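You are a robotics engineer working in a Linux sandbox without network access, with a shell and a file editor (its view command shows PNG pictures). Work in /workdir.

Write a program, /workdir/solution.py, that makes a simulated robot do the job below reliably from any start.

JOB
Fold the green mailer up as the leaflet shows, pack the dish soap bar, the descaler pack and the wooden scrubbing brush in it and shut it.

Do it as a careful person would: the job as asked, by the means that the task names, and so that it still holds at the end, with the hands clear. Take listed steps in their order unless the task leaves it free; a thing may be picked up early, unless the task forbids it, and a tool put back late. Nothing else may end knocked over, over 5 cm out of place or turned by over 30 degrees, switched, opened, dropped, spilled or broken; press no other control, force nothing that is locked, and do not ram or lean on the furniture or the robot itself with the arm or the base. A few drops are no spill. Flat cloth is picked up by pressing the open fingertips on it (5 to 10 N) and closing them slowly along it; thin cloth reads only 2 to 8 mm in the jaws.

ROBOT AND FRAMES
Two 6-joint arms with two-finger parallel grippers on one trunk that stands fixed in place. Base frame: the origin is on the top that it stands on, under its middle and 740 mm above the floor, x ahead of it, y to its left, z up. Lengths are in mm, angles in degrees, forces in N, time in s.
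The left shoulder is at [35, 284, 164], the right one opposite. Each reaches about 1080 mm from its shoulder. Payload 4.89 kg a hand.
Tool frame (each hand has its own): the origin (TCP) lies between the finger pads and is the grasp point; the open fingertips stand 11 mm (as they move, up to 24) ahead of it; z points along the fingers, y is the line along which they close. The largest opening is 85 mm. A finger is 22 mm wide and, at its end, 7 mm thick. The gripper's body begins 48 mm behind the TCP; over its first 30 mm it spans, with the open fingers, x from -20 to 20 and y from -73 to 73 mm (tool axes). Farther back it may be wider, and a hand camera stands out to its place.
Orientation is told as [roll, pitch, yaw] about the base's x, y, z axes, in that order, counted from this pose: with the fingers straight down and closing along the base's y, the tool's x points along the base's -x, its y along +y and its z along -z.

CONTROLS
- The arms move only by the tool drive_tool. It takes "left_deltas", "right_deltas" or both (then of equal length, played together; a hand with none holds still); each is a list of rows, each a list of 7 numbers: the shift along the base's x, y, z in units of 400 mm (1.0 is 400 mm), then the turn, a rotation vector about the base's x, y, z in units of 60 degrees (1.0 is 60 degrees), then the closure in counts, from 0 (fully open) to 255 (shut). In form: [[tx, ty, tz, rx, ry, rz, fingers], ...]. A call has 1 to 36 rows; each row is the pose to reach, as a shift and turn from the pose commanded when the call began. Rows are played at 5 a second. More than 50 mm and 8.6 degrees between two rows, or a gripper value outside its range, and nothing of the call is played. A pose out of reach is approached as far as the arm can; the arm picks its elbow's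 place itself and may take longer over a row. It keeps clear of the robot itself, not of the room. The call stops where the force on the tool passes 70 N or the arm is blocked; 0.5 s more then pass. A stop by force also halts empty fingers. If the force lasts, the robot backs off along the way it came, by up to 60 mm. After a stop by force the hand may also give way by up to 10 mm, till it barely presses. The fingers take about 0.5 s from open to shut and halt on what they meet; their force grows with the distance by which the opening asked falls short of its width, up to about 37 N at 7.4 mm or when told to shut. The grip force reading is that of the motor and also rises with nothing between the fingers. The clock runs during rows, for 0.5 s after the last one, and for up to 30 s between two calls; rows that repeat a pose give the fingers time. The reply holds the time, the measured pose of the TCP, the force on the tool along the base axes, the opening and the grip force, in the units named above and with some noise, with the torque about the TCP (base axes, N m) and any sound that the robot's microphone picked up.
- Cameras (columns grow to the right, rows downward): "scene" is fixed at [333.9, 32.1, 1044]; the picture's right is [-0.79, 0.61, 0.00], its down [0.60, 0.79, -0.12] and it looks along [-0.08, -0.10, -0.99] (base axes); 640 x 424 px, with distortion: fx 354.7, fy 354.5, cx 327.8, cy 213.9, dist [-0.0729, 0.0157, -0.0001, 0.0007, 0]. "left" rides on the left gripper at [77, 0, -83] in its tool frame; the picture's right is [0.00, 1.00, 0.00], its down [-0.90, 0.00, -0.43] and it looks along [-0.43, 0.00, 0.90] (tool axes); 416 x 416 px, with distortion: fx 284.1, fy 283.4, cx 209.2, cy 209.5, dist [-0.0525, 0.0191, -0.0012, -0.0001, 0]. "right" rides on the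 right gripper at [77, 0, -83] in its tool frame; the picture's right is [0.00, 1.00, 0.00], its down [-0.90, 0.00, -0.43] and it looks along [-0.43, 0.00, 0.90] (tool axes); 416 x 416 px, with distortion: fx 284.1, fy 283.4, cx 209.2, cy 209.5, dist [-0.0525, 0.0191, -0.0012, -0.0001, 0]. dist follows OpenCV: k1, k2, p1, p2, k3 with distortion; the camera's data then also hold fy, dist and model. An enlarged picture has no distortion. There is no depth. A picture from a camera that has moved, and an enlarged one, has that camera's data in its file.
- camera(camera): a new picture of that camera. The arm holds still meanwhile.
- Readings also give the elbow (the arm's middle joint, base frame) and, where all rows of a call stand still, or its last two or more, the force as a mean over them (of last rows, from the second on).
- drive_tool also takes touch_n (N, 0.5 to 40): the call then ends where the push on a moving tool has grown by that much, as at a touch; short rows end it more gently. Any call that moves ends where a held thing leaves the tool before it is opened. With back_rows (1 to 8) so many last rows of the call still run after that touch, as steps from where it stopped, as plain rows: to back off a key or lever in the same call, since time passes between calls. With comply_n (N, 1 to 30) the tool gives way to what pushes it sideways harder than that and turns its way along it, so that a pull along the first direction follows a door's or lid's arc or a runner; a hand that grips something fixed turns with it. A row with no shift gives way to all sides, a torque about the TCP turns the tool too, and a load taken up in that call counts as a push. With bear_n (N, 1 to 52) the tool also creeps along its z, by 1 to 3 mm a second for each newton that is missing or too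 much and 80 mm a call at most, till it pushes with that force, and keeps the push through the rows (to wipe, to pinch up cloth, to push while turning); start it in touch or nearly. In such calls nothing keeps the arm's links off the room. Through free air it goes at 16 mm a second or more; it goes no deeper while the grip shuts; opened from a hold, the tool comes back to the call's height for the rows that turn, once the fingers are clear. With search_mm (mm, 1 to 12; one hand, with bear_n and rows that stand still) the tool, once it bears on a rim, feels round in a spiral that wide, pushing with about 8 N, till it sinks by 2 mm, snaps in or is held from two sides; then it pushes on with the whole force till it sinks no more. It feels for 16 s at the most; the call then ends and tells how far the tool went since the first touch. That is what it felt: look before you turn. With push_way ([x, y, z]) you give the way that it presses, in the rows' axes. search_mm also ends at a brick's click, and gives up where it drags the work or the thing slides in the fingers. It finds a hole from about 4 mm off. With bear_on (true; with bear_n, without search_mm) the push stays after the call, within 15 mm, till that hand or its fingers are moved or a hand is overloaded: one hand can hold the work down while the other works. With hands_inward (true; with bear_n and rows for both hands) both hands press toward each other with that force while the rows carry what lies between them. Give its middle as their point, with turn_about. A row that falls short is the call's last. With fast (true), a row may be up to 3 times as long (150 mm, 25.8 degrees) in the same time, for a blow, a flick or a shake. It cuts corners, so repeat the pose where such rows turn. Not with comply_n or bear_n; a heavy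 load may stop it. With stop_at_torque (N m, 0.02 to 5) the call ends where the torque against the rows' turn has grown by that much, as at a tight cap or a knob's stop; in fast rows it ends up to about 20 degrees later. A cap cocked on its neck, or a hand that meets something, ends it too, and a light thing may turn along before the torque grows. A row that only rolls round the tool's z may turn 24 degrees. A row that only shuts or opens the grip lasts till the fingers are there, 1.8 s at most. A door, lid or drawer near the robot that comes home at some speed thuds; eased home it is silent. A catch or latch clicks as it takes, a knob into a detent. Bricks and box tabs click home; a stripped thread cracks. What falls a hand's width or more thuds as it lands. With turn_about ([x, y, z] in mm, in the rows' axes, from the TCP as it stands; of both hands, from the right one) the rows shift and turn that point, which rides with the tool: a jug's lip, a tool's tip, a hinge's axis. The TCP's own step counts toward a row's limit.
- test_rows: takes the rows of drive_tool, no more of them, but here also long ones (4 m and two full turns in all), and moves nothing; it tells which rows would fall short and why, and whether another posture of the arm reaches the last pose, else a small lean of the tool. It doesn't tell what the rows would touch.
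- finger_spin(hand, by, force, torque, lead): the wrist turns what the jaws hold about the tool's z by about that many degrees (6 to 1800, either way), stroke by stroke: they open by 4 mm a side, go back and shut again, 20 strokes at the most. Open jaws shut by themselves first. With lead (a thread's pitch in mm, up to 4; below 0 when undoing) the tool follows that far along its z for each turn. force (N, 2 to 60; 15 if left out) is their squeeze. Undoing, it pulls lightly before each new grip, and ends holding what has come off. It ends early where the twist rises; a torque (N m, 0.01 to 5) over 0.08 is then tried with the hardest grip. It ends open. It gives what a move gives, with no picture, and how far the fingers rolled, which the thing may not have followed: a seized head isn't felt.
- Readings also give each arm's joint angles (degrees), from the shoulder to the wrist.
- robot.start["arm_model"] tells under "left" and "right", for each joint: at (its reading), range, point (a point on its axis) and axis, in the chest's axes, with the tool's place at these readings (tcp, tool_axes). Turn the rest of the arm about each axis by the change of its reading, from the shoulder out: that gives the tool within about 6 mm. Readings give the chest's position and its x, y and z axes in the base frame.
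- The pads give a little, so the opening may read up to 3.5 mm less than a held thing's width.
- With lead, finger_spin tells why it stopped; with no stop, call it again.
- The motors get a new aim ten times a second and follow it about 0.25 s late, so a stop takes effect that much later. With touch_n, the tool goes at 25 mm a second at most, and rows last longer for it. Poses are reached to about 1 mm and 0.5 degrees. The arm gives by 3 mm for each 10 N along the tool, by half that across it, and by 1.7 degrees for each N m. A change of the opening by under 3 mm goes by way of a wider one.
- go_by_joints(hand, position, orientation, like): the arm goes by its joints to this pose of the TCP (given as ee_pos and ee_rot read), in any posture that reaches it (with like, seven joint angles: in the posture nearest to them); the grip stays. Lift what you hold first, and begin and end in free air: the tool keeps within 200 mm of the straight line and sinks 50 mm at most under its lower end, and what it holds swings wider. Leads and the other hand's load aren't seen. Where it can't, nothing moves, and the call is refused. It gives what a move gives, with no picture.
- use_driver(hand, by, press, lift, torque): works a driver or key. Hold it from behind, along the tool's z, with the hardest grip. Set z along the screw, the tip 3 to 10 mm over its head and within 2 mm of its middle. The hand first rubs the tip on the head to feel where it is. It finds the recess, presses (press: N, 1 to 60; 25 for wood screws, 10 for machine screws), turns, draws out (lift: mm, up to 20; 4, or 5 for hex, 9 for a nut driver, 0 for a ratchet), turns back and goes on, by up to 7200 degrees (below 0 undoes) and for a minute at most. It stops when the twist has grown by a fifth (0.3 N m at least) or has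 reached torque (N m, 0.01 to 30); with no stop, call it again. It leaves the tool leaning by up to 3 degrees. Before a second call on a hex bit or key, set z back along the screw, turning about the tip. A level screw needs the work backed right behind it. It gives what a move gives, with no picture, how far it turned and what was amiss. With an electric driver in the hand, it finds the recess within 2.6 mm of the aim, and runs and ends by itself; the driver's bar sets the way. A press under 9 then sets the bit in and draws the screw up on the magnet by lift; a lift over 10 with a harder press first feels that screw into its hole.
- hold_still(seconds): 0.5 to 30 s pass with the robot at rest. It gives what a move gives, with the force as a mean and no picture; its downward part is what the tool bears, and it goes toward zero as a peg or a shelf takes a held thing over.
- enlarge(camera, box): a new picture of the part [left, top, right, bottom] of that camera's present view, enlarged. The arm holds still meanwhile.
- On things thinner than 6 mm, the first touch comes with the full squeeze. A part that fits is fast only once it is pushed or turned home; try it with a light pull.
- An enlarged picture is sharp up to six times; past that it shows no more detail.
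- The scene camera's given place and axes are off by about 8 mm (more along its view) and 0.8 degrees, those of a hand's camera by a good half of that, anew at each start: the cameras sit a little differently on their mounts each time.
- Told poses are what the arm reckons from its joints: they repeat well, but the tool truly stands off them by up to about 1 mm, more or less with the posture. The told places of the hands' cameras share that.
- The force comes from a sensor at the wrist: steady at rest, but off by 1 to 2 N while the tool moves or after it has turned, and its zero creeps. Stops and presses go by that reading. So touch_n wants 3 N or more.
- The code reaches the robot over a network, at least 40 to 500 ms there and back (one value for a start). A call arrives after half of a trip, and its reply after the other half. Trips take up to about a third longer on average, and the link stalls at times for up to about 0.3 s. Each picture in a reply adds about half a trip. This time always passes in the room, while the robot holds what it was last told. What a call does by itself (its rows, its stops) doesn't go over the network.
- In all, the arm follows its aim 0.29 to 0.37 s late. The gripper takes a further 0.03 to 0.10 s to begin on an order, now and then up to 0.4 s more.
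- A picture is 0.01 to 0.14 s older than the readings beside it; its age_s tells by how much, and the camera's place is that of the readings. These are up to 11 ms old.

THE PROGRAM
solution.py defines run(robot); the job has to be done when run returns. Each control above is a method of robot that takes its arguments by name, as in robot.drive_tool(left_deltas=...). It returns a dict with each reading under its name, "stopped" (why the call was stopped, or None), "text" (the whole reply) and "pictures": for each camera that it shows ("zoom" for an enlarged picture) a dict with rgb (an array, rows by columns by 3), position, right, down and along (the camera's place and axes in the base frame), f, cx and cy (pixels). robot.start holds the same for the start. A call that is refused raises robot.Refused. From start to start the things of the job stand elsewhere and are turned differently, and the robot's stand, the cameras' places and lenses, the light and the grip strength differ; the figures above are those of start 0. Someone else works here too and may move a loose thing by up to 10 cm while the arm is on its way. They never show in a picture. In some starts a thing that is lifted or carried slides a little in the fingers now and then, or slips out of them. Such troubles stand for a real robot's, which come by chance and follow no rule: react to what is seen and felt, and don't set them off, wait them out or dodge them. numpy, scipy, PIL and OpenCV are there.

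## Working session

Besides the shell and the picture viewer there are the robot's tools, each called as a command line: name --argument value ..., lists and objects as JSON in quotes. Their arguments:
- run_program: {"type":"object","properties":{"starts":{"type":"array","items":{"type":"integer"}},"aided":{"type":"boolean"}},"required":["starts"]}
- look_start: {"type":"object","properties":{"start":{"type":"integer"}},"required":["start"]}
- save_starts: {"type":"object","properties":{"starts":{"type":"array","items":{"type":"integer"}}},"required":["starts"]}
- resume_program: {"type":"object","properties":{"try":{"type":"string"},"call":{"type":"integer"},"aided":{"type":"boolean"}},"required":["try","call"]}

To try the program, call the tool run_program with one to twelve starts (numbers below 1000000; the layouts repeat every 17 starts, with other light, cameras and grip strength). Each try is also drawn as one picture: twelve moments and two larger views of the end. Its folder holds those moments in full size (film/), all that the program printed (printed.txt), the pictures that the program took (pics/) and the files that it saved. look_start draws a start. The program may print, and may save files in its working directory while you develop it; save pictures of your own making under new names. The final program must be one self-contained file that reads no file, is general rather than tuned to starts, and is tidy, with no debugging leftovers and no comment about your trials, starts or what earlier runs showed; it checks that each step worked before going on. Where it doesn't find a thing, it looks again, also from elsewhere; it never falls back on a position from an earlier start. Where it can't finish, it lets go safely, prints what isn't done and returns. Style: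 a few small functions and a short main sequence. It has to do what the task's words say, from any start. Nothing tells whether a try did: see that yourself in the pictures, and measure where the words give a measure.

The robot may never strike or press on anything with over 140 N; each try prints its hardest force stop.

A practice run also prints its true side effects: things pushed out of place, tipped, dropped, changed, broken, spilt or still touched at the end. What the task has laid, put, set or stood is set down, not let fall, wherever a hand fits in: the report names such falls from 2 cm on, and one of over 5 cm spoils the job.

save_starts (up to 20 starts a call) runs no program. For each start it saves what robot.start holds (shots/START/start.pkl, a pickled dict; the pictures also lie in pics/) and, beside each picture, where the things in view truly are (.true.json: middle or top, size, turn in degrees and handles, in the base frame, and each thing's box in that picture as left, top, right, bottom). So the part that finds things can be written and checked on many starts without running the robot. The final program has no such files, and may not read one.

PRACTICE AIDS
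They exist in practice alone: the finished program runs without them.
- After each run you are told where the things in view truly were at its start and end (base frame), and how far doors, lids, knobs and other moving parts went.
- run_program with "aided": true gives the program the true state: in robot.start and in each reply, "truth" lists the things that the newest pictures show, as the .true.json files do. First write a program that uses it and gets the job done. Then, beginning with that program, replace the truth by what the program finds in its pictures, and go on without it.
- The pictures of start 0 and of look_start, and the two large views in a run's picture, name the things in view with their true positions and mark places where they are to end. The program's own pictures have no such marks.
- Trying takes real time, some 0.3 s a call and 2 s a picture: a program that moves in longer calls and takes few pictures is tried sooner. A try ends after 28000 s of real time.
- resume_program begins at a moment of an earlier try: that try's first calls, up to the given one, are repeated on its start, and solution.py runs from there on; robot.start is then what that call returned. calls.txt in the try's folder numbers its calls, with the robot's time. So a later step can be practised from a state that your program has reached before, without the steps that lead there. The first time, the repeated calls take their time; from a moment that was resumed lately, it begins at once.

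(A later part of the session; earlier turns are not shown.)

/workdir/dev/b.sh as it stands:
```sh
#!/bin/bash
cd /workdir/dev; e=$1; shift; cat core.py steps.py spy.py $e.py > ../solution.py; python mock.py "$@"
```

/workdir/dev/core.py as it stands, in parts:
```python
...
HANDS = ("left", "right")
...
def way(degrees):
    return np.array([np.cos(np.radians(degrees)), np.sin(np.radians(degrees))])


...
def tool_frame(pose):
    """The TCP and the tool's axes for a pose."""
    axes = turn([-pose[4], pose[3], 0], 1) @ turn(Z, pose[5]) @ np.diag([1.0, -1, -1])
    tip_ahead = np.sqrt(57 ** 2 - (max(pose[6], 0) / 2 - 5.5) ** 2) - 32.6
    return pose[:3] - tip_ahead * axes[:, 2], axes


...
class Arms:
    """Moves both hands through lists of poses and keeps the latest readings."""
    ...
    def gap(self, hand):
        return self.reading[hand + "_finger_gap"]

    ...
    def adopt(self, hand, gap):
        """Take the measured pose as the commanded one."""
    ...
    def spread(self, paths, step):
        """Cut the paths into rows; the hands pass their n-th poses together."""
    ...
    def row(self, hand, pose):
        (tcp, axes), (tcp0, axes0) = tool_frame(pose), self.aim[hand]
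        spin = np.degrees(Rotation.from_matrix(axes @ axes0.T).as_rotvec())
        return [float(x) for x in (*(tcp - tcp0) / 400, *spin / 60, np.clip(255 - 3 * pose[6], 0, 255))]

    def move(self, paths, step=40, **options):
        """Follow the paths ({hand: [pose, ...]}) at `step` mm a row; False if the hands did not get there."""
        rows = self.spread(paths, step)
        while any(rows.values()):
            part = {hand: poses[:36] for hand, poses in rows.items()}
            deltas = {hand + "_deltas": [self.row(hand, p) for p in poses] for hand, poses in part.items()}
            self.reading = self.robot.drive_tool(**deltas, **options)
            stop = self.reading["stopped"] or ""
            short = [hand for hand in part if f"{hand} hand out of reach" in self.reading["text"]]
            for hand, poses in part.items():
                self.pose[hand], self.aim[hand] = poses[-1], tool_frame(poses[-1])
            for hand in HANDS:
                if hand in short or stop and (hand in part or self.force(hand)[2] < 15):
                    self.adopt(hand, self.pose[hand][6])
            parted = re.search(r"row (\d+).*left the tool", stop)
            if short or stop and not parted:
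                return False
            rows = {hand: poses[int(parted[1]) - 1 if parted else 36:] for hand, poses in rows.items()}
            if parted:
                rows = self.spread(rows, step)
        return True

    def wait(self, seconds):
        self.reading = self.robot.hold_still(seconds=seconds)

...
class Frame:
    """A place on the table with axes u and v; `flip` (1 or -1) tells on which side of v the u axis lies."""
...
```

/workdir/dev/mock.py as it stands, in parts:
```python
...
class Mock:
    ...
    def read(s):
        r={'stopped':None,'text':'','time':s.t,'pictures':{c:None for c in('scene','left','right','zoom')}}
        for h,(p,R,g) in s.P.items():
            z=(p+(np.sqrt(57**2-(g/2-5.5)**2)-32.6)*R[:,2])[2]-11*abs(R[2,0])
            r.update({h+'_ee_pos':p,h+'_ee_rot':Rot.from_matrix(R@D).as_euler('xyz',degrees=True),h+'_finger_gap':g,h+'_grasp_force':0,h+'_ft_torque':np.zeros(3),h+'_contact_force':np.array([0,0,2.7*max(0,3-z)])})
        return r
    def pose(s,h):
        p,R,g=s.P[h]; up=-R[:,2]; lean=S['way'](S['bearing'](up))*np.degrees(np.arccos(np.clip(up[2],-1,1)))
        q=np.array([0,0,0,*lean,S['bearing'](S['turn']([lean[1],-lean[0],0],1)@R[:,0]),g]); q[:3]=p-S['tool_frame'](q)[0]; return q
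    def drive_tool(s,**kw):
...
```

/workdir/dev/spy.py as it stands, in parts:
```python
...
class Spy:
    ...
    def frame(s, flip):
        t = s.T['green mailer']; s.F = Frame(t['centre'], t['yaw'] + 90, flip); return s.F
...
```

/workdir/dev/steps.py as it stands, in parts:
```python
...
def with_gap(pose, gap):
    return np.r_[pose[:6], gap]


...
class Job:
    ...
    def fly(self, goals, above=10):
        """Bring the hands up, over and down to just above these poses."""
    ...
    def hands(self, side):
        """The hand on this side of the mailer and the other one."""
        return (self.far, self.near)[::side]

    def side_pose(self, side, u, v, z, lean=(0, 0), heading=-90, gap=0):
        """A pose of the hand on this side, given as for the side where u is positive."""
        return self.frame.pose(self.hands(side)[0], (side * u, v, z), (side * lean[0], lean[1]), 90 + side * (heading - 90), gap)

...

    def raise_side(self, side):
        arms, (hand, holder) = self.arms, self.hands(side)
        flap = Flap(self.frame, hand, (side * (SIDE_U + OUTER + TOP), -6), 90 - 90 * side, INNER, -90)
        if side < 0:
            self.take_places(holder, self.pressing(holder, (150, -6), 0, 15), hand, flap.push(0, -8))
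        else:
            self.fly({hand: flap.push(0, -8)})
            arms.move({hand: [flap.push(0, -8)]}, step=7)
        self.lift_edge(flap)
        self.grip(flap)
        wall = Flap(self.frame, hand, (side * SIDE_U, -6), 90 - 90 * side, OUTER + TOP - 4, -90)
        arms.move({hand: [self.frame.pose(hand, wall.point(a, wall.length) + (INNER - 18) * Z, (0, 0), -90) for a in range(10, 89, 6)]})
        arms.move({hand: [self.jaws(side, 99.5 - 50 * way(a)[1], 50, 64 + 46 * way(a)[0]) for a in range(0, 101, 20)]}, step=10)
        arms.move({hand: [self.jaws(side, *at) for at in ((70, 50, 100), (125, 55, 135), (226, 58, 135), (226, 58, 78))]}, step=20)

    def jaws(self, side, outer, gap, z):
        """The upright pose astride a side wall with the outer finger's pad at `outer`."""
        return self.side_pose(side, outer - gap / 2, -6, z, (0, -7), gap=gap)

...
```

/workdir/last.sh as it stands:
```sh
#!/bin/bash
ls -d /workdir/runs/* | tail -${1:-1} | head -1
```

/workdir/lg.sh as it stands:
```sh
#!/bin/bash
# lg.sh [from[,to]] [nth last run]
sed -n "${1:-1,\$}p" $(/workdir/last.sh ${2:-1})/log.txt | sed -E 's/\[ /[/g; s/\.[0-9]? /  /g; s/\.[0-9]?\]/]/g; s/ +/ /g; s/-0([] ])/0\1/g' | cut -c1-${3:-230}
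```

run_program --starts '[16]' --aided true

```text
start 16: the program ran to its end; ended at 271 s after 82 calls; force stops 0; side effects: parcel right back ear is still touched; parcel left inner is still touched; picture: runs/018_start16/film.png
truly, at the start (base frame, mm): green mailer middle [273.0, -128.0, 2.0], turned 81.0 degrees; dish soap bar middle [120.0, 227.0, 18.0], turned -86.0 degrees; green mailer inside top [269.0, -127.0, 3.0], turned 81.0 degrees; descaler pack middle [264.0, 228.0, 18.0], turned -91.0 degrees; wooden scrubbing brush middle [192.0, 227.0, 19.0], turned -92.0 degrees; green mailer right front ear middle [380.0, -22.0, 2.0], turned to -0.0 degrees (shut 90.0, open 0.0); green mailer front wall middle [362.0, -142.0, 2.0], turned to 0.0 degrees (shut 90.0, open 0.0); green mailer right outer wall middle [293.0, 1.0, 2.0], turned to -0.0 degrees (shut 90.0, open 0.0); green mailer right wall top middle [299.0, 35.0, 2.0], turned to 0.0 degrees (shut 90.0, open 0.0); green mailer right inner wall middle [304.0, 69.0, 2.0], turned to 0.0 degrees (shut 90.0, open 0.0); green mailer left front ear middle [342.0, -262.0, 2.0], turned to -0.0 degrees (shut 90.0, open 0.0)
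truly, at the end (base frame, mm): green mailer middle [253.0, -161.0, 2.0], turned 122.0 degrees; dish soap bar middle [120.0, 227.0, 18.0], turned -86.0 degrees; green mailer inside top [250.0, -163.0, 3.0], turned 122.0 degrees; descaler pack middle [264.0, 228.0, 18.0], turned -91.0 degrees; green mailer left outer wall middle [306.0, -245.0, 33.0], turned to 89.1 degrees (shut 90.0, open 0.0); green mailer left inner wall middle [297.0, -232.0, 41.0], turned to 115.6 degrees (shut 90.0, open 0.0); green mailer left wall top middle [305.0, -243.0, 67.0], turned to 43.4 degrees (shut 90.0, open 0.0); green mailer left front ear middle [334.0, -222.0, 34.0], turned to 89.4 degrees (shut 90.0, open 0.0); green mailer right outer wall middle [183.0, -52.0, 2.0], turned to 0.1 degrees (shut 90.0, open 0.0); green mailer right lid wing middle [146.0, -99.0, 123.0], turned to 0.5 degrees (shut 90.0, open 0.0); green mailer right wall top middle [165.0, -22.0, 2.0], turned to 1.2 degrees (shut 90.0, open 0.0); green mailer front wall middle [306.0, -128.0, 33.0], turned to 83.9 degrees (shut 90.0, open 0.0); green mailer back wall middle [203.0, -193.0, 33.0], turned to 88.8 degrees (shut 90.0, open 0.0); green mailer right inner wall middle [146.0, 7.0, 2.0], turned to -0.0 degrees (shut 90.0, open 0.0); green mailer lid middle [204.0, -192.0, 122.0], turned to 4.1 degrees (shut 90.0, open 0.0); green mailer tuck flap middle [209.0, -189.0, 207.0], turned to 2.7 degrees (shut 90.0, open 0.0)
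truly, parts that move: green mailer right front ear turns from 90 (shut) to 0 (open) degrees: -0 at the start, -19 to 159.9 on the way, 82.9 at the end; green mailer front wall turns from 90 (shut) to 0 (open) degrees: 0 at the start, 0 to 143.2 on the way, 83.9 at the end; green mailer right outer wall turns from 90 (shut) to 0 (open) degrees: -0 at the start, -0.2 to 1.4 on the way, 0.1 at the end; green mailer right wall top turns from 90 (shut) to 0 (open) degrees: 0 at the start, 0 to 2 on the way, 1.2 at the end; green mailer right inner wall turns from 90 (shut) to 0 (open) degrees: 0 at the start, 0 to 0 on the way, -0 at the end; green mailer left front ear turns from 90 (shut) to 0 (open) degrees: -0 at the start, -19 to 162 on the way, 89.4 at the end; green mailer back wall turns from 90 (shut) to 0 (open) degrees: -0 at the start, -0.1 to 138.8 on the way, 88.8 at the end; green mailer right back ear turns from 90 (shut) to 0 (open) degrees: 0 at the start, -6.4 to 160.6 on the way, 89.3 at the end
```

```bash
cd /workdir; ./lg.sh '3,7p;16,21p;35,$' | grep -v '|\s*$'
```

```text
#4 t12 lift_edge<front_wall L F[4 0 32] R e[0 -2 2] g51 F[-1 -12 4] | FW54
#5 t14 lift_edge<front_wall L F[4 0 32] R e[0 0 0] g49 F[0 -4 0] | FW24
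#6 t16 lift_edge<front_wall L F[4 0 32] R e[0 0 0] g50 F[0 -5 0] | FW30
#7 t18 lift_edge<front_wall L F[4 0 32] R e[0 0 0] g22 F[0 -7 -1 ] | FW89
#16 t53 lift_edge<back_wall L F[5 -4 36] R e[0 3 0] g52 F[-1 11 0] | mailer[258,-187,2],80,0
#17 t56 lift_edge<back_wall L F[5 -5 36] R e[0 1 1] g51 F[-3 3 4] | TF52
#18 t58 lift_edge<back_wall L F[4 -5 35] R e[0 0 0] g49 F[0 -4 0] | TF23
#19 t60 lift_edge<back_wall L F[4 -6 35] R e[0 0 0] g49 F[0 -4 0 ] | TF26
#20 t63 lift_edge<back_wall L F[4 -6 35] R e[0 0 0] g21 F[0 -1 0] | TF86
#35 t119 ears L e[0 0 0] g0 F[-1 -5 -1] R F[0 6 48] | BW79 RBE161
#36 t122 ears L e[0 0 0] g0 F[-1 -5 -1] R F[0 6 49] | BW76 RBE84
#38 t130 ears L e[0 0 0] g0 F[0 -4 -1] R F[0 5 48] | FW80 RFE160
#39 t134 ears L e[0 0 0] g0 F[-1 -5 -2] R F[-1 4 48] | RFE83
#43 t148 slide L F[0 0 0 ] R e[0 0 0] g30 F[-3 -5 0] | mailer[254,-159,2],123,0 BW74 FW85
#47 t160 ears L F[6 -3 32] R e[0 0 0 ] g0 F[-6 -5 1] | BW80 LBE160
#48 t163 ears L F[5 -3 32] R e[0 0 0] g0 F[-5 -4 0] | BW78 LBE84
#51 t181 ears L F[4 -2 31] R e[0 0 0 ] g0 F[4 6 0] | FW81 LFE162
#52 t184 ears L F[4 -2 31] R e[0 0 0] g0 F[5 5 0] | LFE84
#56 t201 slide L F[0 0 0] R e[0 0 0] g30 F[-4 -4 0] | BW75 FW85
#62 t221 lift_edge<raise_side L F[6 -2 34] R e[-2 0 2] g52 F[-3 5 6] | LIW43 LWT11
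#63 t223 lift_edge<raise_side L F[6 -2 35] R e[0 0 0] g50 F[4 5 0] | LIW17 LWT-1
#64 t225 lift_edge<raise_side L F[6 -2 35] R e[-1 0 0] g51 F[1 6 0] | LIW24 LWT3
#65 t228 lift_edge<raise_side L F[6 -2 35] R e[0 0 0] g22 F[2 4 0] | LIW68 LOW7 LWT13
#66 t230 grip<raise_side L F[5 -2 34] R e[0 0 0] g2 F[5 6 0] | LIW73 LWT10
#67 t234 raise_side L F[5 -2 35] R e[0 0 0] g2 F[2 6 0] | mailer[254,-160,4],123,2 LBE88 LFE89 LIW6 LOW86 LWT-3
#68 t238 raise_side L F[4 -3 35] R e[0 0 0] g49 F[4 5 1] | mailer[254,-160,2],123,0 LBE91 LIW100 LOW90 LWT13
#69 t242 raise_side L F[5 -2 36] R e[0 0 0] g58 F[5 5 0] | LBE83 LFE85 LIW50 LOW46 LWT1
#72 t250 hold_ear L e[0 0 0 ] g2 F[-2 -4 -1] R F[5 5 0] | RBE89
#73 t252 hold_ear L e[0 0 2] g2 F[-4 -3 5] R F[5 5 0] | mailer[253,-162,2],122,0 BW88
#74 t256 roll_side L F[-3 -4 5] R e[0 0 0] g58 F[4 5 0] | LBE90 LFE90 LIW78 LOW90 LWT6
#75 t258 roll_side L F[-3 -3 5] R e[0 0 0] g53 F[4 5 1 ] | LIW100 LOW88 LWT9
#76 t260 roll_side L F[-3 -3 5] R e[0 0 0] g45 F[5 5 1] | LIW116
#77 t262 roll_side L F[-2 -5 5 ] R e[0 0 0] g33 F[6 5 0] | LIW134
#78 t264 roll_side L F[-2 -4 5 ] R e[0 0 1] g22 F[7 5 3] | LOW90 LWT26
#79 t266 roll_side L F[-3 -4 5] R e[0 0 0] g14 F[7 5 2] | LIW125 LWT46
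#80 t267 roll_side L F[-3 -4 4] R e[0 0 0] g9 F[5 4 0] | LWT56
#81 t268 roll_side L F[-3 -4 4] R e[0 0 3] g9 F[6 5 11] | LIW121 LWT59
#82 t271 L F[-3 -4 4] R e[0 0 0] g40 F[5 5 0] | LIW116 LWT43
```

```bash
cd /workdir/dev && python - <<'E'
s=open('steps.py').read()
i=s.index("    def raise_side")
s=s[:i]+'''    def jaws(self, side, u, z, gap, lean=0):
        """The pose astride a side flap with the outer finger's toe at (u, z), leaning outward."""
        cos, sin = way(lean)
        return self.side_pose(side, u - gap / 2 * cos, 0, z + gap / 2 * sin, (lean, -7), gap=gap)

    def hold_ear(self, side):
        hand = self.hands(side)[0]
        self.fly({hand: self.side_pose(side, 97, 36, 11, (0, -8), gap=36)}, 0)
        self.arms.move({hand: [self.side_pose(side, 95, 36, 11, (0, -8))] * 4}, step=5)
        self.arms.move({hand: [self.side_pose(side, 95, 34, 6, (0, -22))]}, step=2)
        self.arms.move({hand: [self.side_pose(side, 95, 34, -4, (0, -22))]}, step=4)

    def raise_side(self, side):
        arms, (hand, holder) = self.arms, self.hands(side)
        level = arms.pose[holder]
        tilted = level + np.r_[0, 0, 3, -side * 20 * self.frame.axes[:2, 0], 0, 0]
        arms.move({holder: [tilted]}, step=0.5)
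        self.fly({hand: self.jaws(side, 225, 88, 60, 20)}, 0)
        arms.move({hand: [self.jaws(side, 196, 88, 60, 20)]}, step=8)
        arms.move({hand: [self.jaws(side, 155, 92, 60, 10)], holder: [level]}, step=4)
        arms.move({hand: [self.jaws(side, 100, 95, 50)]}, step=8)
        for a in range(20, 101, 20):
            arms.move({hand: [self.jaws(side, 98 - 32 * way(a)[1], 66 + 30 * way(a)[0], 50)]}, step=5)
        arms.move({hand: [self.jaws(side, *at) for at in ((80, 100, 50), (125, 135, 55), (226, 135, 58), (226, 78, 58))]}, step=20)

    def roll_side(self, side):
        arms, (hand, holder) = self.arms, self.hands(side)
        for at in ((109, 76, 58), (106, 58, 54), (103, 44, 45), (101, 33, 33), (100, 27, 22), (100, 24, 14), (100, 24, 10), (98, 24, 6), (108, 24, 26)):
            arms.move({hand: [self.jaws(side, *at)] * 2}, step=10)
            if arms.gap(hand) > at[2] + 18:
                return
'''
open('steps.py','w').write(s)
E
cat > e12.py <<'E'
def run(robot):
    robot=Spy(robot); A=robot.arms=Arms(robot)
    J=Job(A,robot.frame(1)); robot.J=J; J.height=250
    if type(robot._r).__name__=='Mock': J.frame=Frame((255,-160),213,1)
    J.hold_ear(1); J.raise_side(-1); J.roll_side(-1)
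E
./b.sh e12 16; sed -n 56,58p ../runs/018_start16/calls.txt
```

```text
16 t=50 {}
56 200.7 s drive_tool
57 201.1 s camera
58 210.2 s drive_tool
```

resume_program --try "018_start16" --call 57 --aided true

```text
start 16: the program crashed; ended at 207 s after 1 calls; force stops 0; side effects: none; picture: runs/019_start16/film.png
truly, at the start (base frame, mm): green mailer middle [273.0, -128.0, 2.0], turned 81.0 degrees; dish soap bar middle [120.0, 227.0, 18.0], turned -86.0 degrees; green mailer inside top [269.0, -127.0, 3.0], turned 81.0 degrees; descaler pack middle [264.0, 228.0, 18.0], turned -91.0 degrees; wooden scrubbing brush middle [192.0, 227.0, 19.0], turned -92.0 degrees; green mailer right front ear middle [380.0, -22.0, 2.0], turned to -0.0 degrees (shut 90.0, open 0.0); green mailer front wall middle [362.0, -142.0, 2.0], turned to 0.0 degrees (shut 90.0, open 0.0); green mailer right outer wall middle [293.0, 1.0, 2.0], turned to -0.0 degrees (shut 90.0, open 0.0); green mailer right wall top middle [299.0, 35.0, 2.0], turned to 0.0 degrees (shut 90.0, open 0.0); green mailer right inner wall middle [304.0, 69.0, 2.0], turned to 0.0 degrees (shut 90.0, open 0.0); green mailer left front ear middle [342.0, -262.0, 2.0], turned to -0.0 degrees (shut 90.0, open 0.0)
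truly, at the end (base frame, mm): green mailer middle [254.0, -160.0, 2.0], turned 123.0 degrees; green mailer inside top [251.0, -162.0, 3.0], turned 123.0 degrees; descaler pack middle [264.0, 228.0, 18.0], turned -91.0 degrees; green mailer front wall middle [306.0, -126.0, 33.0], turned to 85.2 degrees (shut 90.0, open 0.0); green mailer right front ear middle [231.0, -58.0, 34.0], turned to 83.1 degrees (shut 90.0, open 0.0); green mailer right back ear middle [166.0, -100.0, 37.0], turned to 83.5 degrees (shut 90.0, open 0.0); green mailer left front ear middle [337.0, -223.0, 34.0], turned to 84.5 degrees (shut 90.0, open 0.0); green mailer back wall middle [198.0, -196.0, 32.0], turned to 75.4 degrees (shut 90.0, open 0.0); green mailer right outer wall middle [184.0, -51.0, 2.0], turned to -0.0 degrees (shut 90.0, open 0.0); green mailer lid middle [182.0, -206.0, 119.0], turned to 4.1 degrees (shut 90.0, open 0.0); green mailer right wall top middle [165.0, -21.0, 2.0], turned to 0.9 degrees (shut 90.0, open 0.0); green mailer left back ear middle [272.0, -265.0, 37.0], turned to 83.3 degrees (shut 90.0, open 0.0); green mailer left outer wall middle [325.0, -269.0, 2.0], turned to 0.0 degrees (shut 90.0, open 0.0); green mailer right inner wall middle [146.0, 8.0, 2.0], turned to -0.0 degrees (shut 90.0, open 0.0); green mailer tuck flap middle [170.0, -214.0, 203.0], turned to 2.7 degrees (shut 90.0, open 0.0); green mailer left lid wing middle [242.0, -299.0, 120.0], turned to 0.2 degrees (shut 90.0, open 0.0)
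truly, parts that move: green mailer right front ear turns from 90 (shut) to 0 (open) degrees: -0 at the start, -19 to 159.9 on the way, 83.1 at the end; green mailer front wall turns from 90 (shut) to 0 (open) degrees: 0 at the start, 0 to 143.2 on the way, 85.2 at the end; green mailer right outer wall turns from 90 (shut) to 0 (open) degrees: -0 at the start, -0.2 to 0.2 on the way, -0 at the end; green mailer right wall top turns from 90 (shut) to 0 (open) degrees: 0 at the start, 0 to 2 on the way, 0.9 at the end; green mailer right inner wall turns from 90 (shut) to 0 (open) degrees: 0 at the start, 0 to 0 on the way, -0 at the end; green mailer left front ear turns from 90 (shut) to 0 (open) degrees: -0 at the start, -19 to 162 on the way, 84.5 at the end; green mailer back wall turns from 90 (shut) to 0 (open) degrees: -0 at the start, -0.1 to 138.8 on the way, 75.4 at the end; green mailer right back ear turns from 90 (shut) to 0 (open) degrees: 0 at the start, -6.4 to 160.6 on the way, 83.5 at the end
Traceback (most recent call last):
  File "solution.py", line 472, in run
    J.hold_ear(1); J.raise_side(-1); J.roll_side(-1)
    ~~~~~~~~~~^^^
  File "solution.py", line 398, in hold_ear
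    self.fly({hand: self.side_pose(side, 97, 36, 11, (0, -8), gap=36)}, 0)
    ~~~~~~~~^^^^^^^^^^^^^^^^^^^^^^^^^^^^^^^^^^^^^^^^^^^^^^^^^^^^^^^^^^^^^^
  File "solution.py", line 279, in fly
    raise Failed("a hand could not get to its place")
<run_path>.Failed: a hand could not get to its place
```

```bash
cd /workdir; ./lg.sh
```

```text
#1 t207 fly<hold_ear L e[31 -75 240] g38 F[-2 -4 -1] R F[-4 -4 0] | ['left hand out of reach, approached as far as the arm can: row 19 (row 19: the arm would meet the other arm; short by 16 mm and 7 degrees)']
```

```bash
cd /workdir/dev && python - <<'E'
s=open('steps.py').read()
s=s.replace("""        hand = self.hands(side)[0]
        self.fly({hand: self.side_pose(side, 97, 36, 11, (0, -8), gap=36)}, 0)""","""        hand, other = self.hands(side)
        self.fly({hand: self.side_pose(side, 97, 36, 11, (0, -8), gap=36), other: self.jaws(-side, 225, 135, 60, 20)}, 0)""")
s=s.replace("""        self.fly({hand: self.jaws(side, 225, 88, 60, 20)}, 0)
        arms.move({hand: [self.jaws(side, 196""","""        arms.move({hand: [self.jaws(side, 225, 88, 60, 20), self.jaws(side, 196""")
open('steps.py','w').write(s)
E
./b.sh e12 16
```

```text
16 t=45 {}
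```

resume_program --try "018_start16" --call 57 --aided true

```text
start 16: the program ran to its end; ended at 262 s after 25 calls; force stops 0; side effects: parcel is still touched; parcel right back ear is still touched; parcel right side is still touched; parcel left inner is still touched; picture: runs/020_start16/film.png
truly, at the start (base frame, mm): green mailer middle [273.0, -128.0, 2.0], turned 81.0 degrees; dish soap bar middle [120.0, 227.0, 18.0], turned -86.0 degrees; green mailer inside top [269.0, -127.0, 3.0], turned 81.0 degrees; descaler pack middle [264.0, 228.0, 18.0], turned -91.0 degrees; wooden scrubbing brush middle [192.0, 227.0, 19.0], turned -92.0 degrees; green mailer right front ear middle [380.0, -22.0, 2.0], turned to -0.0 degrees (shut 90.0, open 0.0); green mailer front wall middle [362.0, -142.0, 2.0], turned to 0.0 degrees (shut 90.0, open 0.0); green mailer right outer wall middle [293.0, 1.0, 2.0], turned to -0.0 degrees (shut 90.0, open 0.0); green mailer right wall top middle [299.0, 35.0, 2.0], turned to 0.0 degrees (shut 90.0, open 0.0); green mailer right inner wall middle [304.0, 69.0, 2.0], turned to 0.0 degrees (shut 90.0, open 0.0); green mailer left front ear middle [342.0, -262.0, 2.0], turned to -0.0 degrees (shut 90.0, open 0.0)
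truly, at the end (base frame, mm): green mailer middle [256.0, -163.0, 2.0], turned 122.0 degrees; green mailer inside top [253.0, -165.0, 3.0], turned 122.0 degrees; descaler pack middle [264.0, 228.0, 18.0], turned -91.0 degrees; wooden scrubbing brush middle [192.0, 227.0, 19.0], turned -92.0 degrees; green mailer left inner wall middle [300.0, -233.0, 35.0], turned to 73.4 degrees (shut 90.0, open 0.0); green mailer left outer wall middle [308.0, -247.0, 33.0], turned to 88.9 degrees (shut 90.0, open 0.0); green mailer left wall top middle [307.0, -244.0, 65.0], turned to 89.3 degrees (shut 90.0, open 0.0); green mailer left front ear middle [336.0, -225.0, 34.0], turned to 89.4 degrees (shut 90.0, open 0.0); green mailer right outer wall middle [188.0, -52.0, 2.0], turned to 1.4 degrees (shut 90.0, open 0.0); green mailer right lid wing middle [143.0, -103.0, 122.0], turned to 0.5 degrees (shut 90.0, open 0.0); green mailer back wall middle [204.0, -195.0, 33.0], turned to 85.2 degrees (shut 90.0, open 0.0); green mailer front wall middle [308.0, -130.0, 33.0], turned to 85.6 degrees (shut 90.0, open 0.0); green mailer lid middle [201.0, -197.0, 122.0], turned to 4.1 degrees (shut 90.0, open 0.0); green mailer tuck flap middle [201.0, -197.0, 207.0], turned to 2.7 degrees (shut 90.0, open 0.0); bread board middle [192.0, 227.0, 5.0], turned -89.0 degrees; mailer leaflet middle [-213.0, -63.0, 133.0], turned 83.0 degrees
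truly, parts that move: green mailer right front ear turns from 90 (shut) to 0 (open) degrees: -0 at the start, -0 to 83.1 on the way, 82.8 at the end; green mailer front wall turns from 90 (shut) to 0 (open) degrees: 0 at the start, 0 to 85.6 on the way, 85.6 at the end; green mailer right outer wall turns from 90 (shut) to 0 (open) degrees: -0 at the start, -0 to 19.1 on the way, 1.4 at the end; green mailer right wall top turns from 90 (shut) to 0 (open) degrees: 0 at the start, 0 to 0.9 on the way, 0.9 at the end; green mailer right inner wall turns from 90 (shut) to 0 (open) degrees: 0 at the start, 0 to 0 on the way, -0 at the end; green mailer left front ear turns from 90 (shut) to 0 (open) degrees: -0 at the start, -0 to 94.3 on the way, 89.4 at the end; green mailer right back ear turns from 90 (shut) to 0 (open) degrees: 83.5 at the start, 83.5 to 89.2 on the way, 88.3 at the end; green mailer back wall turns from 90 (shut) to 0 (open) degrees: 75.4 at the start, 75.3 to 86.1 on the way, 85.2 at the end
```

```bash
cd /workdir; ./lg.sh
```

```text
#1 t210 fly<hold_ear L e[0 0 0] g40 F[-1 -3 -1] R e[0 0 0] g52 F[3 3 0] | TF3
#2 t214 fly<hold_ear L e[0 0 0] g35 F[-2 -3 -1] R e[0 0 0] g60 F[5 4 0] |
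#3 t216 hold_ear L e[0 0 0] g2 F[-2 -4 -1] R F[5 5 0 ] | RBE89
#4 t218 hold_ear L e[0 0 1] g2 F[-2 -2 3 ] R F[5 5 0 ] | mailer[254,-162,2],122,1 BW86
#5 t220 hold_ear L e[0 0 10] g2 F[4 -2 27] R F[5 5 0] |
#6 t222 raise_side L e[0 0 8] g3 F[1 -6 21] R F[4 5 0] | mailer[253,-157,33],122,19 ROW19
#7 t225 raise_side L F[1 -6 22] R e[0 0 0] g60 F[3 5 0] | LOW4 LWT2
#8 t228 raise_side L e[-1 0 10] g3 F[2 -4 28] R e[0 0 0] g60 F[4 5 0] | mailer[256,-162,4],122,1 LIW8 LOW53 LWT9 ROW3
#9 t231 raise_side L F[0 -4 28] R e[0 0 0] g50 F[3 5 0] | LBE89 LFE89 LIW4 LOW88 LWT4
#10 t232 raise_side L F[1 -4 28] R e[0 0 0] g51 F[0 6 0] | LIW11 LOW90 LWT15
#11 t234 raise_side L F[0 -4 27] R e[-1 0 0] g51 F[0 5 1] | LBE92 LFE92 LWT35
#12 t236 raise_side L F[0 -4 28] R e[-1 -1 0] g50 F[2 5 2] | mailer[256,-162,2],122,0 LWT53 ROW1
#13 t237 raise_side L F[0 -4 29 ] R e[0 0 0] g50 F[3 5 2] | LWT72
#14 t239 raise_side L F[0 -4 28] R e[0 0 0] g50 F[4 6 3] | LBE90 LWT90
#15 t243 raise_side L F[0 -4 26] R e[0 0 0] g58 F[4 5 0] | LIW2 LOW50 LWT45
#16 t246 roll_side L F[-1 -5 26] R e[0 0 0] g58 F[4 5 0] | LIW6 LOW90 LWT76
#17 t248 roll_side L F[-1 -5 28] R e[0 0 0 ] g53 F[5 6 1] | LIW13 LOW88 LWT90
#18 t250 roll_side L F[0 -5 28] R e[0 0 0] g45 F[5 4 2] | LFE94 LIW25 LOW90 LWT94
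#19 t252 roll_side L F[-4 -5 0] R e[-2 -1 1] g33 F[6 5 0 ] | LFE89 LIW44 LWT97 ['stopped in row 3 (right hand): the held thing left the tool; the commanded pose is now the measured one']
#20 t253 roll_side L F[-2 -5 0] R e[0 0 1 ] g34 F[3 4 2 ] |
#21 t255 roll_side L F[0 -3 0] R e[0 0 1] g23 F[2 5 3] | LIW61
#22 t256 roll_side L F[0 -3 0] R e[0 0 4] g21 F[7 5 12] | LIW67 LWT95
#23 t258 roll_side L F[-4 -5 0] R e[1 -1 4] g20 F[10 8 14] | LIW72 LWT92
#24 t259 roll_side L F[-4 -4 0] R e[0 -1 4] g19 F[9 7 13] |
#25 t262 roll_side L F[-3 -4 0] R e[0 0 0] g26 F[5 5 1] | LWT89
```

```bash
cd /workdir/dev && python - <<'E'
s=open('core.py').read()
i=s.index("    def move"); j=s.index("    def wait")
s=s[:i]+'''    def move(self, paths, step=40, **options):
        """Follow the paths ({hand: [pose, ...]}) at `step` mm a row; False if the hands did not get there."""
        rows, meant = self.spread(paths, step), dict(self.pose)
        for _ in range(12):
            part = {hand: poses[:36] for hand, poses in rows.items()}
            deltas = {hand + "_deltas": [self.row(hand, p) for p in poses] for hand, poses in part.items()}
            self.reading = self.robot.drive_tool(**deltas, **options)
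            stop = self.reading["stopped"] or ""
            short = [hand for hand in part if f"{hand} hand out of reach" in self.reading["text"]]
            for hand, poses in part.items():
                self.pose[hand], self.aim[hand] = poses[-1], tool_frame(poses[-1])
            for hand in HANDS if stop else short:
                self.adopt(hand, self.pose[hand][6])
            parted = re.search(r"row (\\d+).*left the tool", stop)
            if short or stop and not parted:
                return False
            rows = {hand: poses[int(parted[1]) - 1 if parted else 36:] for hand, poses in rows.items()}
            if parted:  # Card that slides off a finger ends the call and relaxes both hands.
                rows = self.spread({hand: rows.get(hand, [meant[hand]]) for hand in HANDS}, step)
            elif not any(rows.values()):
                return True
        return False

'''+s[j:]
open('core.py','w').write(s)
s=open('steps.py').read()
i=s.index("    def roll_side")
s=s[:i]+'''    def roll_side(self, side):
        arms, (hand, holder) = self.arms, self.hands(side)
        for at in ((109, 76, 58), (106, 58, 54), (105, 45, 50, -3), (106, 33, 46, -7), (108, 25, 40, -10), (110, 21, 35, -12), (103, 18, 17, -6), (98.5, 17, 7), (98.5, 14, 7), (112, 17, 36)):
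            arms.move({hand: [self.jaws(side, *at)] * 2}, step=10)
'''
open('steps.py','w').write(s)
E
cat > e13.py <<'E'
def run(robot):
    robot=Spy(robot); A=robot.arms=Arms(robot)
    J=Job(A,robot.frame(1)); robot.J=J; J.height=250
    A.pose['left'][2]-=10; A.pose['left'][6]=0
    J.roll_side(-1)
E
cat core.py steps.py spy.py e13.py > ../solution.py; grep -c . ../runs/020_start16/calls.txt; sed -n '70,73p' ../runs/020_start16/calls.txt
```

```text
82
70 237.2 s drive_tool
71 238.8 s drive_tool
72 242.6 s drive_tool
73 246.2 s drive_tool
```

resume_program --try "020_start16" --call 72 --aided true

```text
start 16: the program ran to its end; ended at 260 s after 10 calls; force stops 0; side effects: parcel is still touched; parcel right back ear is still touched; parcel right side is still touched; picture: runs/021_start16/film.png
truly, at the start (base frame, mm): green mailer middle [273.0, -128.0, 2.0], turned 81.0 degrees; dish soap bar middle [120.0, 227.0, 18.0], turned -86.0 degrees; green mailer inside top [269.0, -127.0, 3.0], turned 81.0 degrees; descaler pack middle [264.0, 228.0, 18.0], turned -91.0 degrees; wooden scrubbing brush middle [192.0, 227.0, 19.0], turned -92.0 degrees; green mailer right front ear middle [380.0, -22.0, 2.0], turned to -0.0 degrees (shut 90.0, open 0.0); green mailer front wall middle [362.0, -142.0, 2.0], turned to 0.0 degrees (shut 90.0, open 0.0); green mailer right outer wall middle [293.0, 1.0, 2.0], turned to -0.0 degrees (shut 90.0, open 0.0); green mailer right wall top middle [299.0, 35.0, 2.0], turned to 0.0 degrees (shut 90.0, open 0.0); green mailer right inner wall middle [304.0, 69.0, 2.0], turned to 0.0 degrees (shut 90.0, open 0.0); green mailer left front ear middle [342.0, -262.0, 2.0], turned to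 -0.0 degrees (shut 90.0, open 0.0)
truly, at the end (base frame, mm): green mailer middle [256.0, -163.0, 2.0], turned 122.0 degrees; green mailer inside top [252.0, -165.0, 4.0], turned 122.0 degrees; descaler pack middle [264.0, 228.0, 18.0], turned -91.0 degrees; wooden scrubbing brush middle [192.0, 227.0, 19.0], turned -92.0 degrees; green mailer left inner wall middle [304.0, -241.0, 36.0], turned to 100.6 degrees (shut 90.0, open 0.0); green mailer left outer wall middle [307.0, -247.0, 35.0], turned to 89.6 degrees (shut 90.0, open 0.0); green mailer left wall top middle [306.0, -244.0, 67.0], turned to 78.6 degrees (shut 90.0, open 0.0); green mailer left front ear middle [336.0, -225.0, 35.0], turned to 89.5 degrees (shut 90.0, open 0.0); green mailer right outer wall middle [188.0, -53.0, 2.0], turned to 0.5 degrees (shut 90.0, open 0.0); green mailer right lid wing middle [144.0, -101.0, 122.0], turned to 0.5 degrees (shut 90.0, open 0.0); green mailer back wall middle [204.0, -195.0, 34.0], turned to 86.2 degrees (shut 90.0, open 0.0); green mailer front wall middle [308.0, -131.0, 33.0], turned to 85.4 degrees (shut 90.0, open 0.0); green mailer lid middle [202.0, -195.0, 123.0], turned to 4.1 degrees (shut 90.0, open 0.0); green mailer tuck flap middle [203.0, -194.0, 208.0], turned to 2.7 degrees (shut 90.0, open 0.0); bread board middle [192.0, 227.0, 5.0], turned -89.0 degrees; mailer leaflet middle [-213.0, -63.0, 133.0], turned 83.0 degrees
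truly, parts that move: green mailer right front ear turns from 90 (shut) to 0 (open) degrees: -0 at the start, -0 to 83.1 on the way, 82.8 at the end; green mailer front wall turns from 90 (shut) to 0 (open) degrees: 0 at the start, 0 to 85.4 on the way, 85.4 at the end; green mailer right outer wall turns from 90 (shut) to 0 (open) degrees: -0 at the start, -0 to 19.1 on the way, 0.5 at the end; green mailer right wall top turns from 90 (shut) to 0 (open) degrees: 0 at the start, 0 to 0.9 on the way, 0.9 at the end; green mailer right inner wall turns from 90 (shut) to 0 (open) degrees: 0 at the start, 0 to 0 on the way, -0 at the end; green mailer left front ear turns from 90 (shut) to 0 (open) degrees: -0 at the start, -0 to 91.6 on the way, 89.5 at the end; green mailer right back ear turns from 90 (shut) to 0 (open) degrees: 83.5 at the start, 83.5 to 89.2 on the way, 88.3 at the end; green mailer back wall turns from 90 (shut) to 0 (open) degrees: 75.4 at the start, 75.3 to 86.2 on the way, 86.2 at the end
```

```bash
cd /workdir; ./lg.sh
```

```text
#1 t246 roll_side L F[0 -4 27] R e[0 0 0] g58 F[4 5 0] | LBE90 LFE90 LIW5 LOW90 LWT75
#2 t248 roll_side L F[-1 -5 29] R e[0 0 0] g53 F[5 6 1] | LIW13 LOW88 LWT90
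#3 t250 roll_side L F[-1 -5 27] R e[0 0 1] g50 F[5 5 2] | LIW29 LWT93
#4 t251 roll_side L F[-1 -5 27] R e[0 0 1] g46 F[5 5 1] | FW85 LIW46
#5 t253 roll_side L F[0 -5 29] R e[0 0 0] g40 F[5 5 1] | LIW58 LWT96
#6 t254 roll_side L F[-1 -4 27] R e[1 0 1 ] g35 F[8 5 3] | LIW65
#7 t256 roll_side L F[-2 -4 27] R e[0 0 0] g18 F[6 5 1] | LIW102 LWT72
#8 t257 roll_side L F[-1 -4 28] R e[0 0 0] g9 F[5 5 1] | LIW108 LOW90
#9 t258 roll_side L F[-1 -4 28 ] R e[0 0 3 ] g9 F[6 8 8] | LIW103 LWT78
#10 t260 roll_side L F[-2 -4 26 ] R e[0 0 0] g35 F[4 5 0] | LIW101
```

```bash
cd /workdir/dev && cat > e13.py <<'E'
def run(robot):
    robot=Spy(robot); A=robot.arms=Arms(robot)
    J=Job(A,robot.frame(1)); robot.J=J; J.height=250; h='right'
    if type(robot._r).__name__=='Mock': J.frame=Frame((255,-160),213,1); J.hold_ear(1); A.move({h:[J.jaws(-1,112,17,36)]})
    else: A.pose['left'][2]-=10; A.pose['left'][6]=0
    def seat(side):
        h=J.hands(side)[0]; top=lambda z:J.side_pose(side,93,0,z,(0,-7))
        A.move({h:[J.jaws(side,112,80,36),top(80),top(72)]},step=15)
        for z in (66,62,58,54): A.move({h:[top(z)]*2},step=4)
        A.move({h:[top(80)]},step=10)
    seat(-1)
    A.move({h:[J.jaws(-1,112,80,36),J.jaws(-1,112,8,36),J.jaws(-1,95,8,0),J.jaws(-1,95,8,0),J.jaws(-1,95,-6,0)]},step=10)
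    A.move({'left':[with_gap(A.pose['left'],30)+np.r_[0,0,14,0,0,0,0]]*3},step=7)
    J.fly({'left':J.jaws(1,225,135,60,20)},0)
    J.raise_side(1); J.roll_side(1); seat(1)
E
./b.sh e13 16
```

```text
16 t=74 {}
```

resume_program --try "021_start16" --call 82 --aided true

```text
start 16: the program ran to its end; ended at 332 s after 36 calls; force stops 0; side effects: parcel is still touched; parcel left side is still touched; parcel left inner is still touched; picture: runs/022_start16/film.png
truly, at the start (base frame, mm): green mailer middle [273.0, -128.0, 2.0], turned 81.0 degrees; dish soap bar middle [120.0, 227.0, 18.0], turned -86.0 degrees; green mailer inside top [269.0, -127.0, 3.0], turned 81.0 degrees; descaler pack middle [264.0, 228.0, 18.0], turned -91.0 degrees; wooden scrubbing brush middle [192.0, 227.0, 19.0], turned -92.0 degrees; green mailer right front ear middle [380.0, -22.0, 2.0], turned to -0.0 degrees (shut 90.0, open 0.0); green mailer front wall middle [362.0, -142.0, 2.0], turned to 0.0 degrees (shut 90.0, open 0.0); green mailer right outer wall middle [293.0, 1.0, 2.0], turned to -0.0 degrees (shut 90.0, open 0.0); green mailer right wall top middle [299.0, 35.0, 2.0], turned to 0.0 degrees (shut 90.0, open 0.0); green mailer right inner wall middle [304.0, 69.0, 2.0], turned to 0.0 degrees (shut 90.0, open 0.0); green mailer left front ear middle [342.0, -262.0, 2.0], turned to -0.0 degrees (shut 90.0, open 0.0)
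truly, at the end (base frame, mm): green mailer middle [258.0, -163.0, 2.0], turned 122.0 degrees; green mailer inside top [254.0, -165.0, 3.0], turned 122.0 degrees; descaler pack middle [264.0, 228.0, 18.0], turned -91.0 degrees; wooden scrubbing brush middle [192.0, 227.0, 19.0], turned -92.0 degrees; green mailer left inner wall middle [306.0, -241.0, 33.0], turned to 86.0 degrees (shut 90.0, open 0.0); green mailer left outer wall middle [310.0, -247.0, 33.0], turned to 89.8 degrees (shut 90.0, open 0.0); green mailer left front ear middle [338.0, -225.0, 34.0], turned to 89.5 degrees (shut 90.0, open 0.0); green mailer left wall top middle [308.0, -244.0, 64.0], turned to 94.5 degrees (shut 90.0, open 0.0); green mailer right wall top middle [207.0, -82.0, 64.0], turned to 93.9 degrees (shut 90.0, open 0.0); green mailer right outer wall middle [206.0, -79.0, 33.0], turned to 89.5 degrees (shut 90.0, open 0.0); green mailer right inner wall middle [210.0, -85.0, 33.0], turned to 85.5 degrees (shut 90.0, open 0.0); green mailer right front ear middle [237.0, -64.0, 34.0], turned to 89.5 degrees (shut 90.0, open 0.0); green mailer right back ear middle [178.0, -101.0, 33.0], turned to 89.5 degrees (shut 90.0, open 0.0); green mailer front wall middle [310.0, -131.0, 33.0], turned to 85.7 degrees (shut 90.0, open 0.0); green mailer back wall middle [206.0, -195.0, 33.0], turned to 86.1 degrees (shut 90.0, open 0.0); green mailer lid middle [204.0, -196.0, 122.0], turned to 4.1 degrees (shut 90.0, open 0.0)
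truly, parts that move: green mailer right front ear turns from 90 (shut) to 0 (open) degrees: -0 at the start, -0 to 93.1 on the way, 89.5 at the end; green mailer front wall turns from 90 (shut) to 0 (open) degrees: 0 at the start, 0 to 85.8 on the way, 85.7 at the end; green mailer right outer wall turns from 90 (shut) to 0 (open) degrees: -0 at the start, -0 to 90.6 on the way, 89.5 at the end; green mailer right wall top turns from 90 (shut) to 0 (open) degrees: 0 at the start, -0.4 to 98.4 on the way, 93.9 at the end; green mailer right inner wall turns from 90 (shut) to 0 (open) degrees: 0 at the start, 0 to 105.8 on the way, 85.5 at the end; green mailer left front ear turns from 90 (shut) to 0 (open) degrees: -0 at the start, -0 to 90 on the way, 89.5 at the end; green mailer right back ear turns from 90 (shut) to 0 (open) degrees: 88.2 at the start, 82.1 to 94 on the way, 89.5 at the end; green mailer left inner wall turns from 90 (shut) to 0 (open) degrees: 1.5 at the start, 1.5 to 108.1 on the way, 86 at the end
```

```bash
cd /workdir; ./lg.sh
```

```text
#1 t262 seat L F[-2 -5 26] R e[0 0 0] g0 F[4 5 0] |
#2 t264 seat L F[-2 -4 27] R e[0 0 1] g0 F[5 6 2] | LIW98 LWT81 ['heard: click, click']
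#3 t265 seat L F[-2 -5 27] R e[0 0 4] g0 F[6 10 15] |
#4 t266 seat L F[-1 -5 27] R e[0 0 8] g0 F[6 12 24] | LIW91 LWT88
#5 t268 seat L F[-2 -5 26] R e[0 0 11] g0 F[8 16 35] | LIW85 LWT95
#6 t269 seat L F[-1 -5 27] R e[0 0 0] g0 F[4 5 0] |
#7 t273 L F[-2 -4 26] R e[0 0 10] g9 F[7 10 29] | FW85
#8 t275 L e[1 0 -8] g32 F[-3 -1 5] R F[7 10 30] | RBE86
#9 t279 fly L e[2 0 -10] g59 F[-2 -3 -2] R F[6 11 30 ] | L4
#10 t281 raise_side L F[-1 -4 -2 ] R e[-1 -1 7] g9 F[5 8 23 ] | mailer[260,-168,34],122,20 RBE82 ROW5
#11 t284 raise_side L e[1 0 -11] g59 F[-2 -3 -2] R F[5 7 22] |
#12 t288 raise_side L e[1 1 -10] g60 F[-2 -3 -2] R e[0 -1 9] g9 F[6 8 27] | mailer[258,-163,2],121,0 RIW8 ROW52 RWT9
#13 t290 raise_side L e[2 0 -10] g49 F[-1 -3 -1] R F[6 8 28] | RBE89 RFE89 RIW4 ROW86 RWT5
#14 t292 raise_side L e[3 0 -10] g50 F[2 -2 0] R F[5 7 26] | RIW8 ROW90 RWT13
#15 t293 raise_side L e[3 0 -9] g50 F[2 -4 1 ] R F[6 8 27] | RBE94 RFE93 RWT41
#16 t295 raise_side L e[2 1 -9] g50 F[0 -4 1] R F[5 6 26] | RWT69
#17 t296 raise_side L e[1 0 -9] g49 F[-1 -3 2] R F[5 7 27] | RWT94
#18 t298 raise_side L e[1 0 -8] g49 F[-3 -3 4] R F[4 6 23] | RBE90 RFE90 RIW27 RWT98
#19 t302 raise_side L e[1 0 -10] g58 F[-2 -4 -1] R F[5 6 24] | RBE84 RIW10 ROW51 RWT52
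#20 t305 roll_side L e[1 0 -10] g58 F[-2 -4 0] R F[5 7 26 ] | RBE90 RIW15 ROW90 RWT80
#21 t307 roll_side L e[1 0 -10] g54 F[-3 -3 0] R F[5 6 26] | RIW19 RWT97
#22 t309 roll_side L e[2 0 -9] g50 F[-4 -3 1 ] R F[4 6 23] | RIW36
#23 t311 roll_side L e[1 0 -10] g46 F[-3 -4 0] R F[5 6 26] | RIW52
#24 t313 roll_side L e[1 0 -10 ] g40 F[-4 -4 -1] R F[5 7 25] | RIW63
#25 t315 roll_side L e[-1 0 -5] g37 F[-11 -2 7] R F[5 5 24] | RIW71 RWT92
#26 t316 roll_side L e[0 0 -7] g18 F[-9 -2 3] R F[5 5 26] | RIW105 RWT70
#27 t318 roll_side L e[0 0 -8] g9 F[-11 -2 0] R F[5 6 25 ] | RWT74
#28 t319 roll_side L e[0 0 -7] g9 F[-10 -2 5] R F[5 5 24] | RIW100 RWT80 ['heard: click, click']
#29 t320 roll_side L e[1 0 -9] g35 F[-2 -3 -1] R F[6 6 26] |
#30 t323 seat L e[0 0 -5 ] g0 F[-1 -3 11] R F[5 5 23] |
#31 t324 seat L e[0 0 0] g0 F[1 -3 23] R F[5 5 23] | RIW89 RWT90
#32 t326 seat L e[0 1 3] g0 F[5 -2 35] R F[6 7 26] | RIW86 RWT94
#33 t327 seat L e[0 1 7] g0 F[4 -1 42] R F[5 5 23] |
#34 t328 seat L e[0 1 11] g0 F[6 -1 52 ] R F[6 5 27] |
#35 t330 seat L e[2 0 -11 ] g0 F[-2 -4 -1] R F[5 5 2] | ['stopped in row 3 (left hand): the held thing left the tool; the commanded pose is now the measured one']
#36 t332 seat L e[0 0 0] g0 F[-2 -3 -1] R e[0 -2 9] g9 F[6 7 27 ] |
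```

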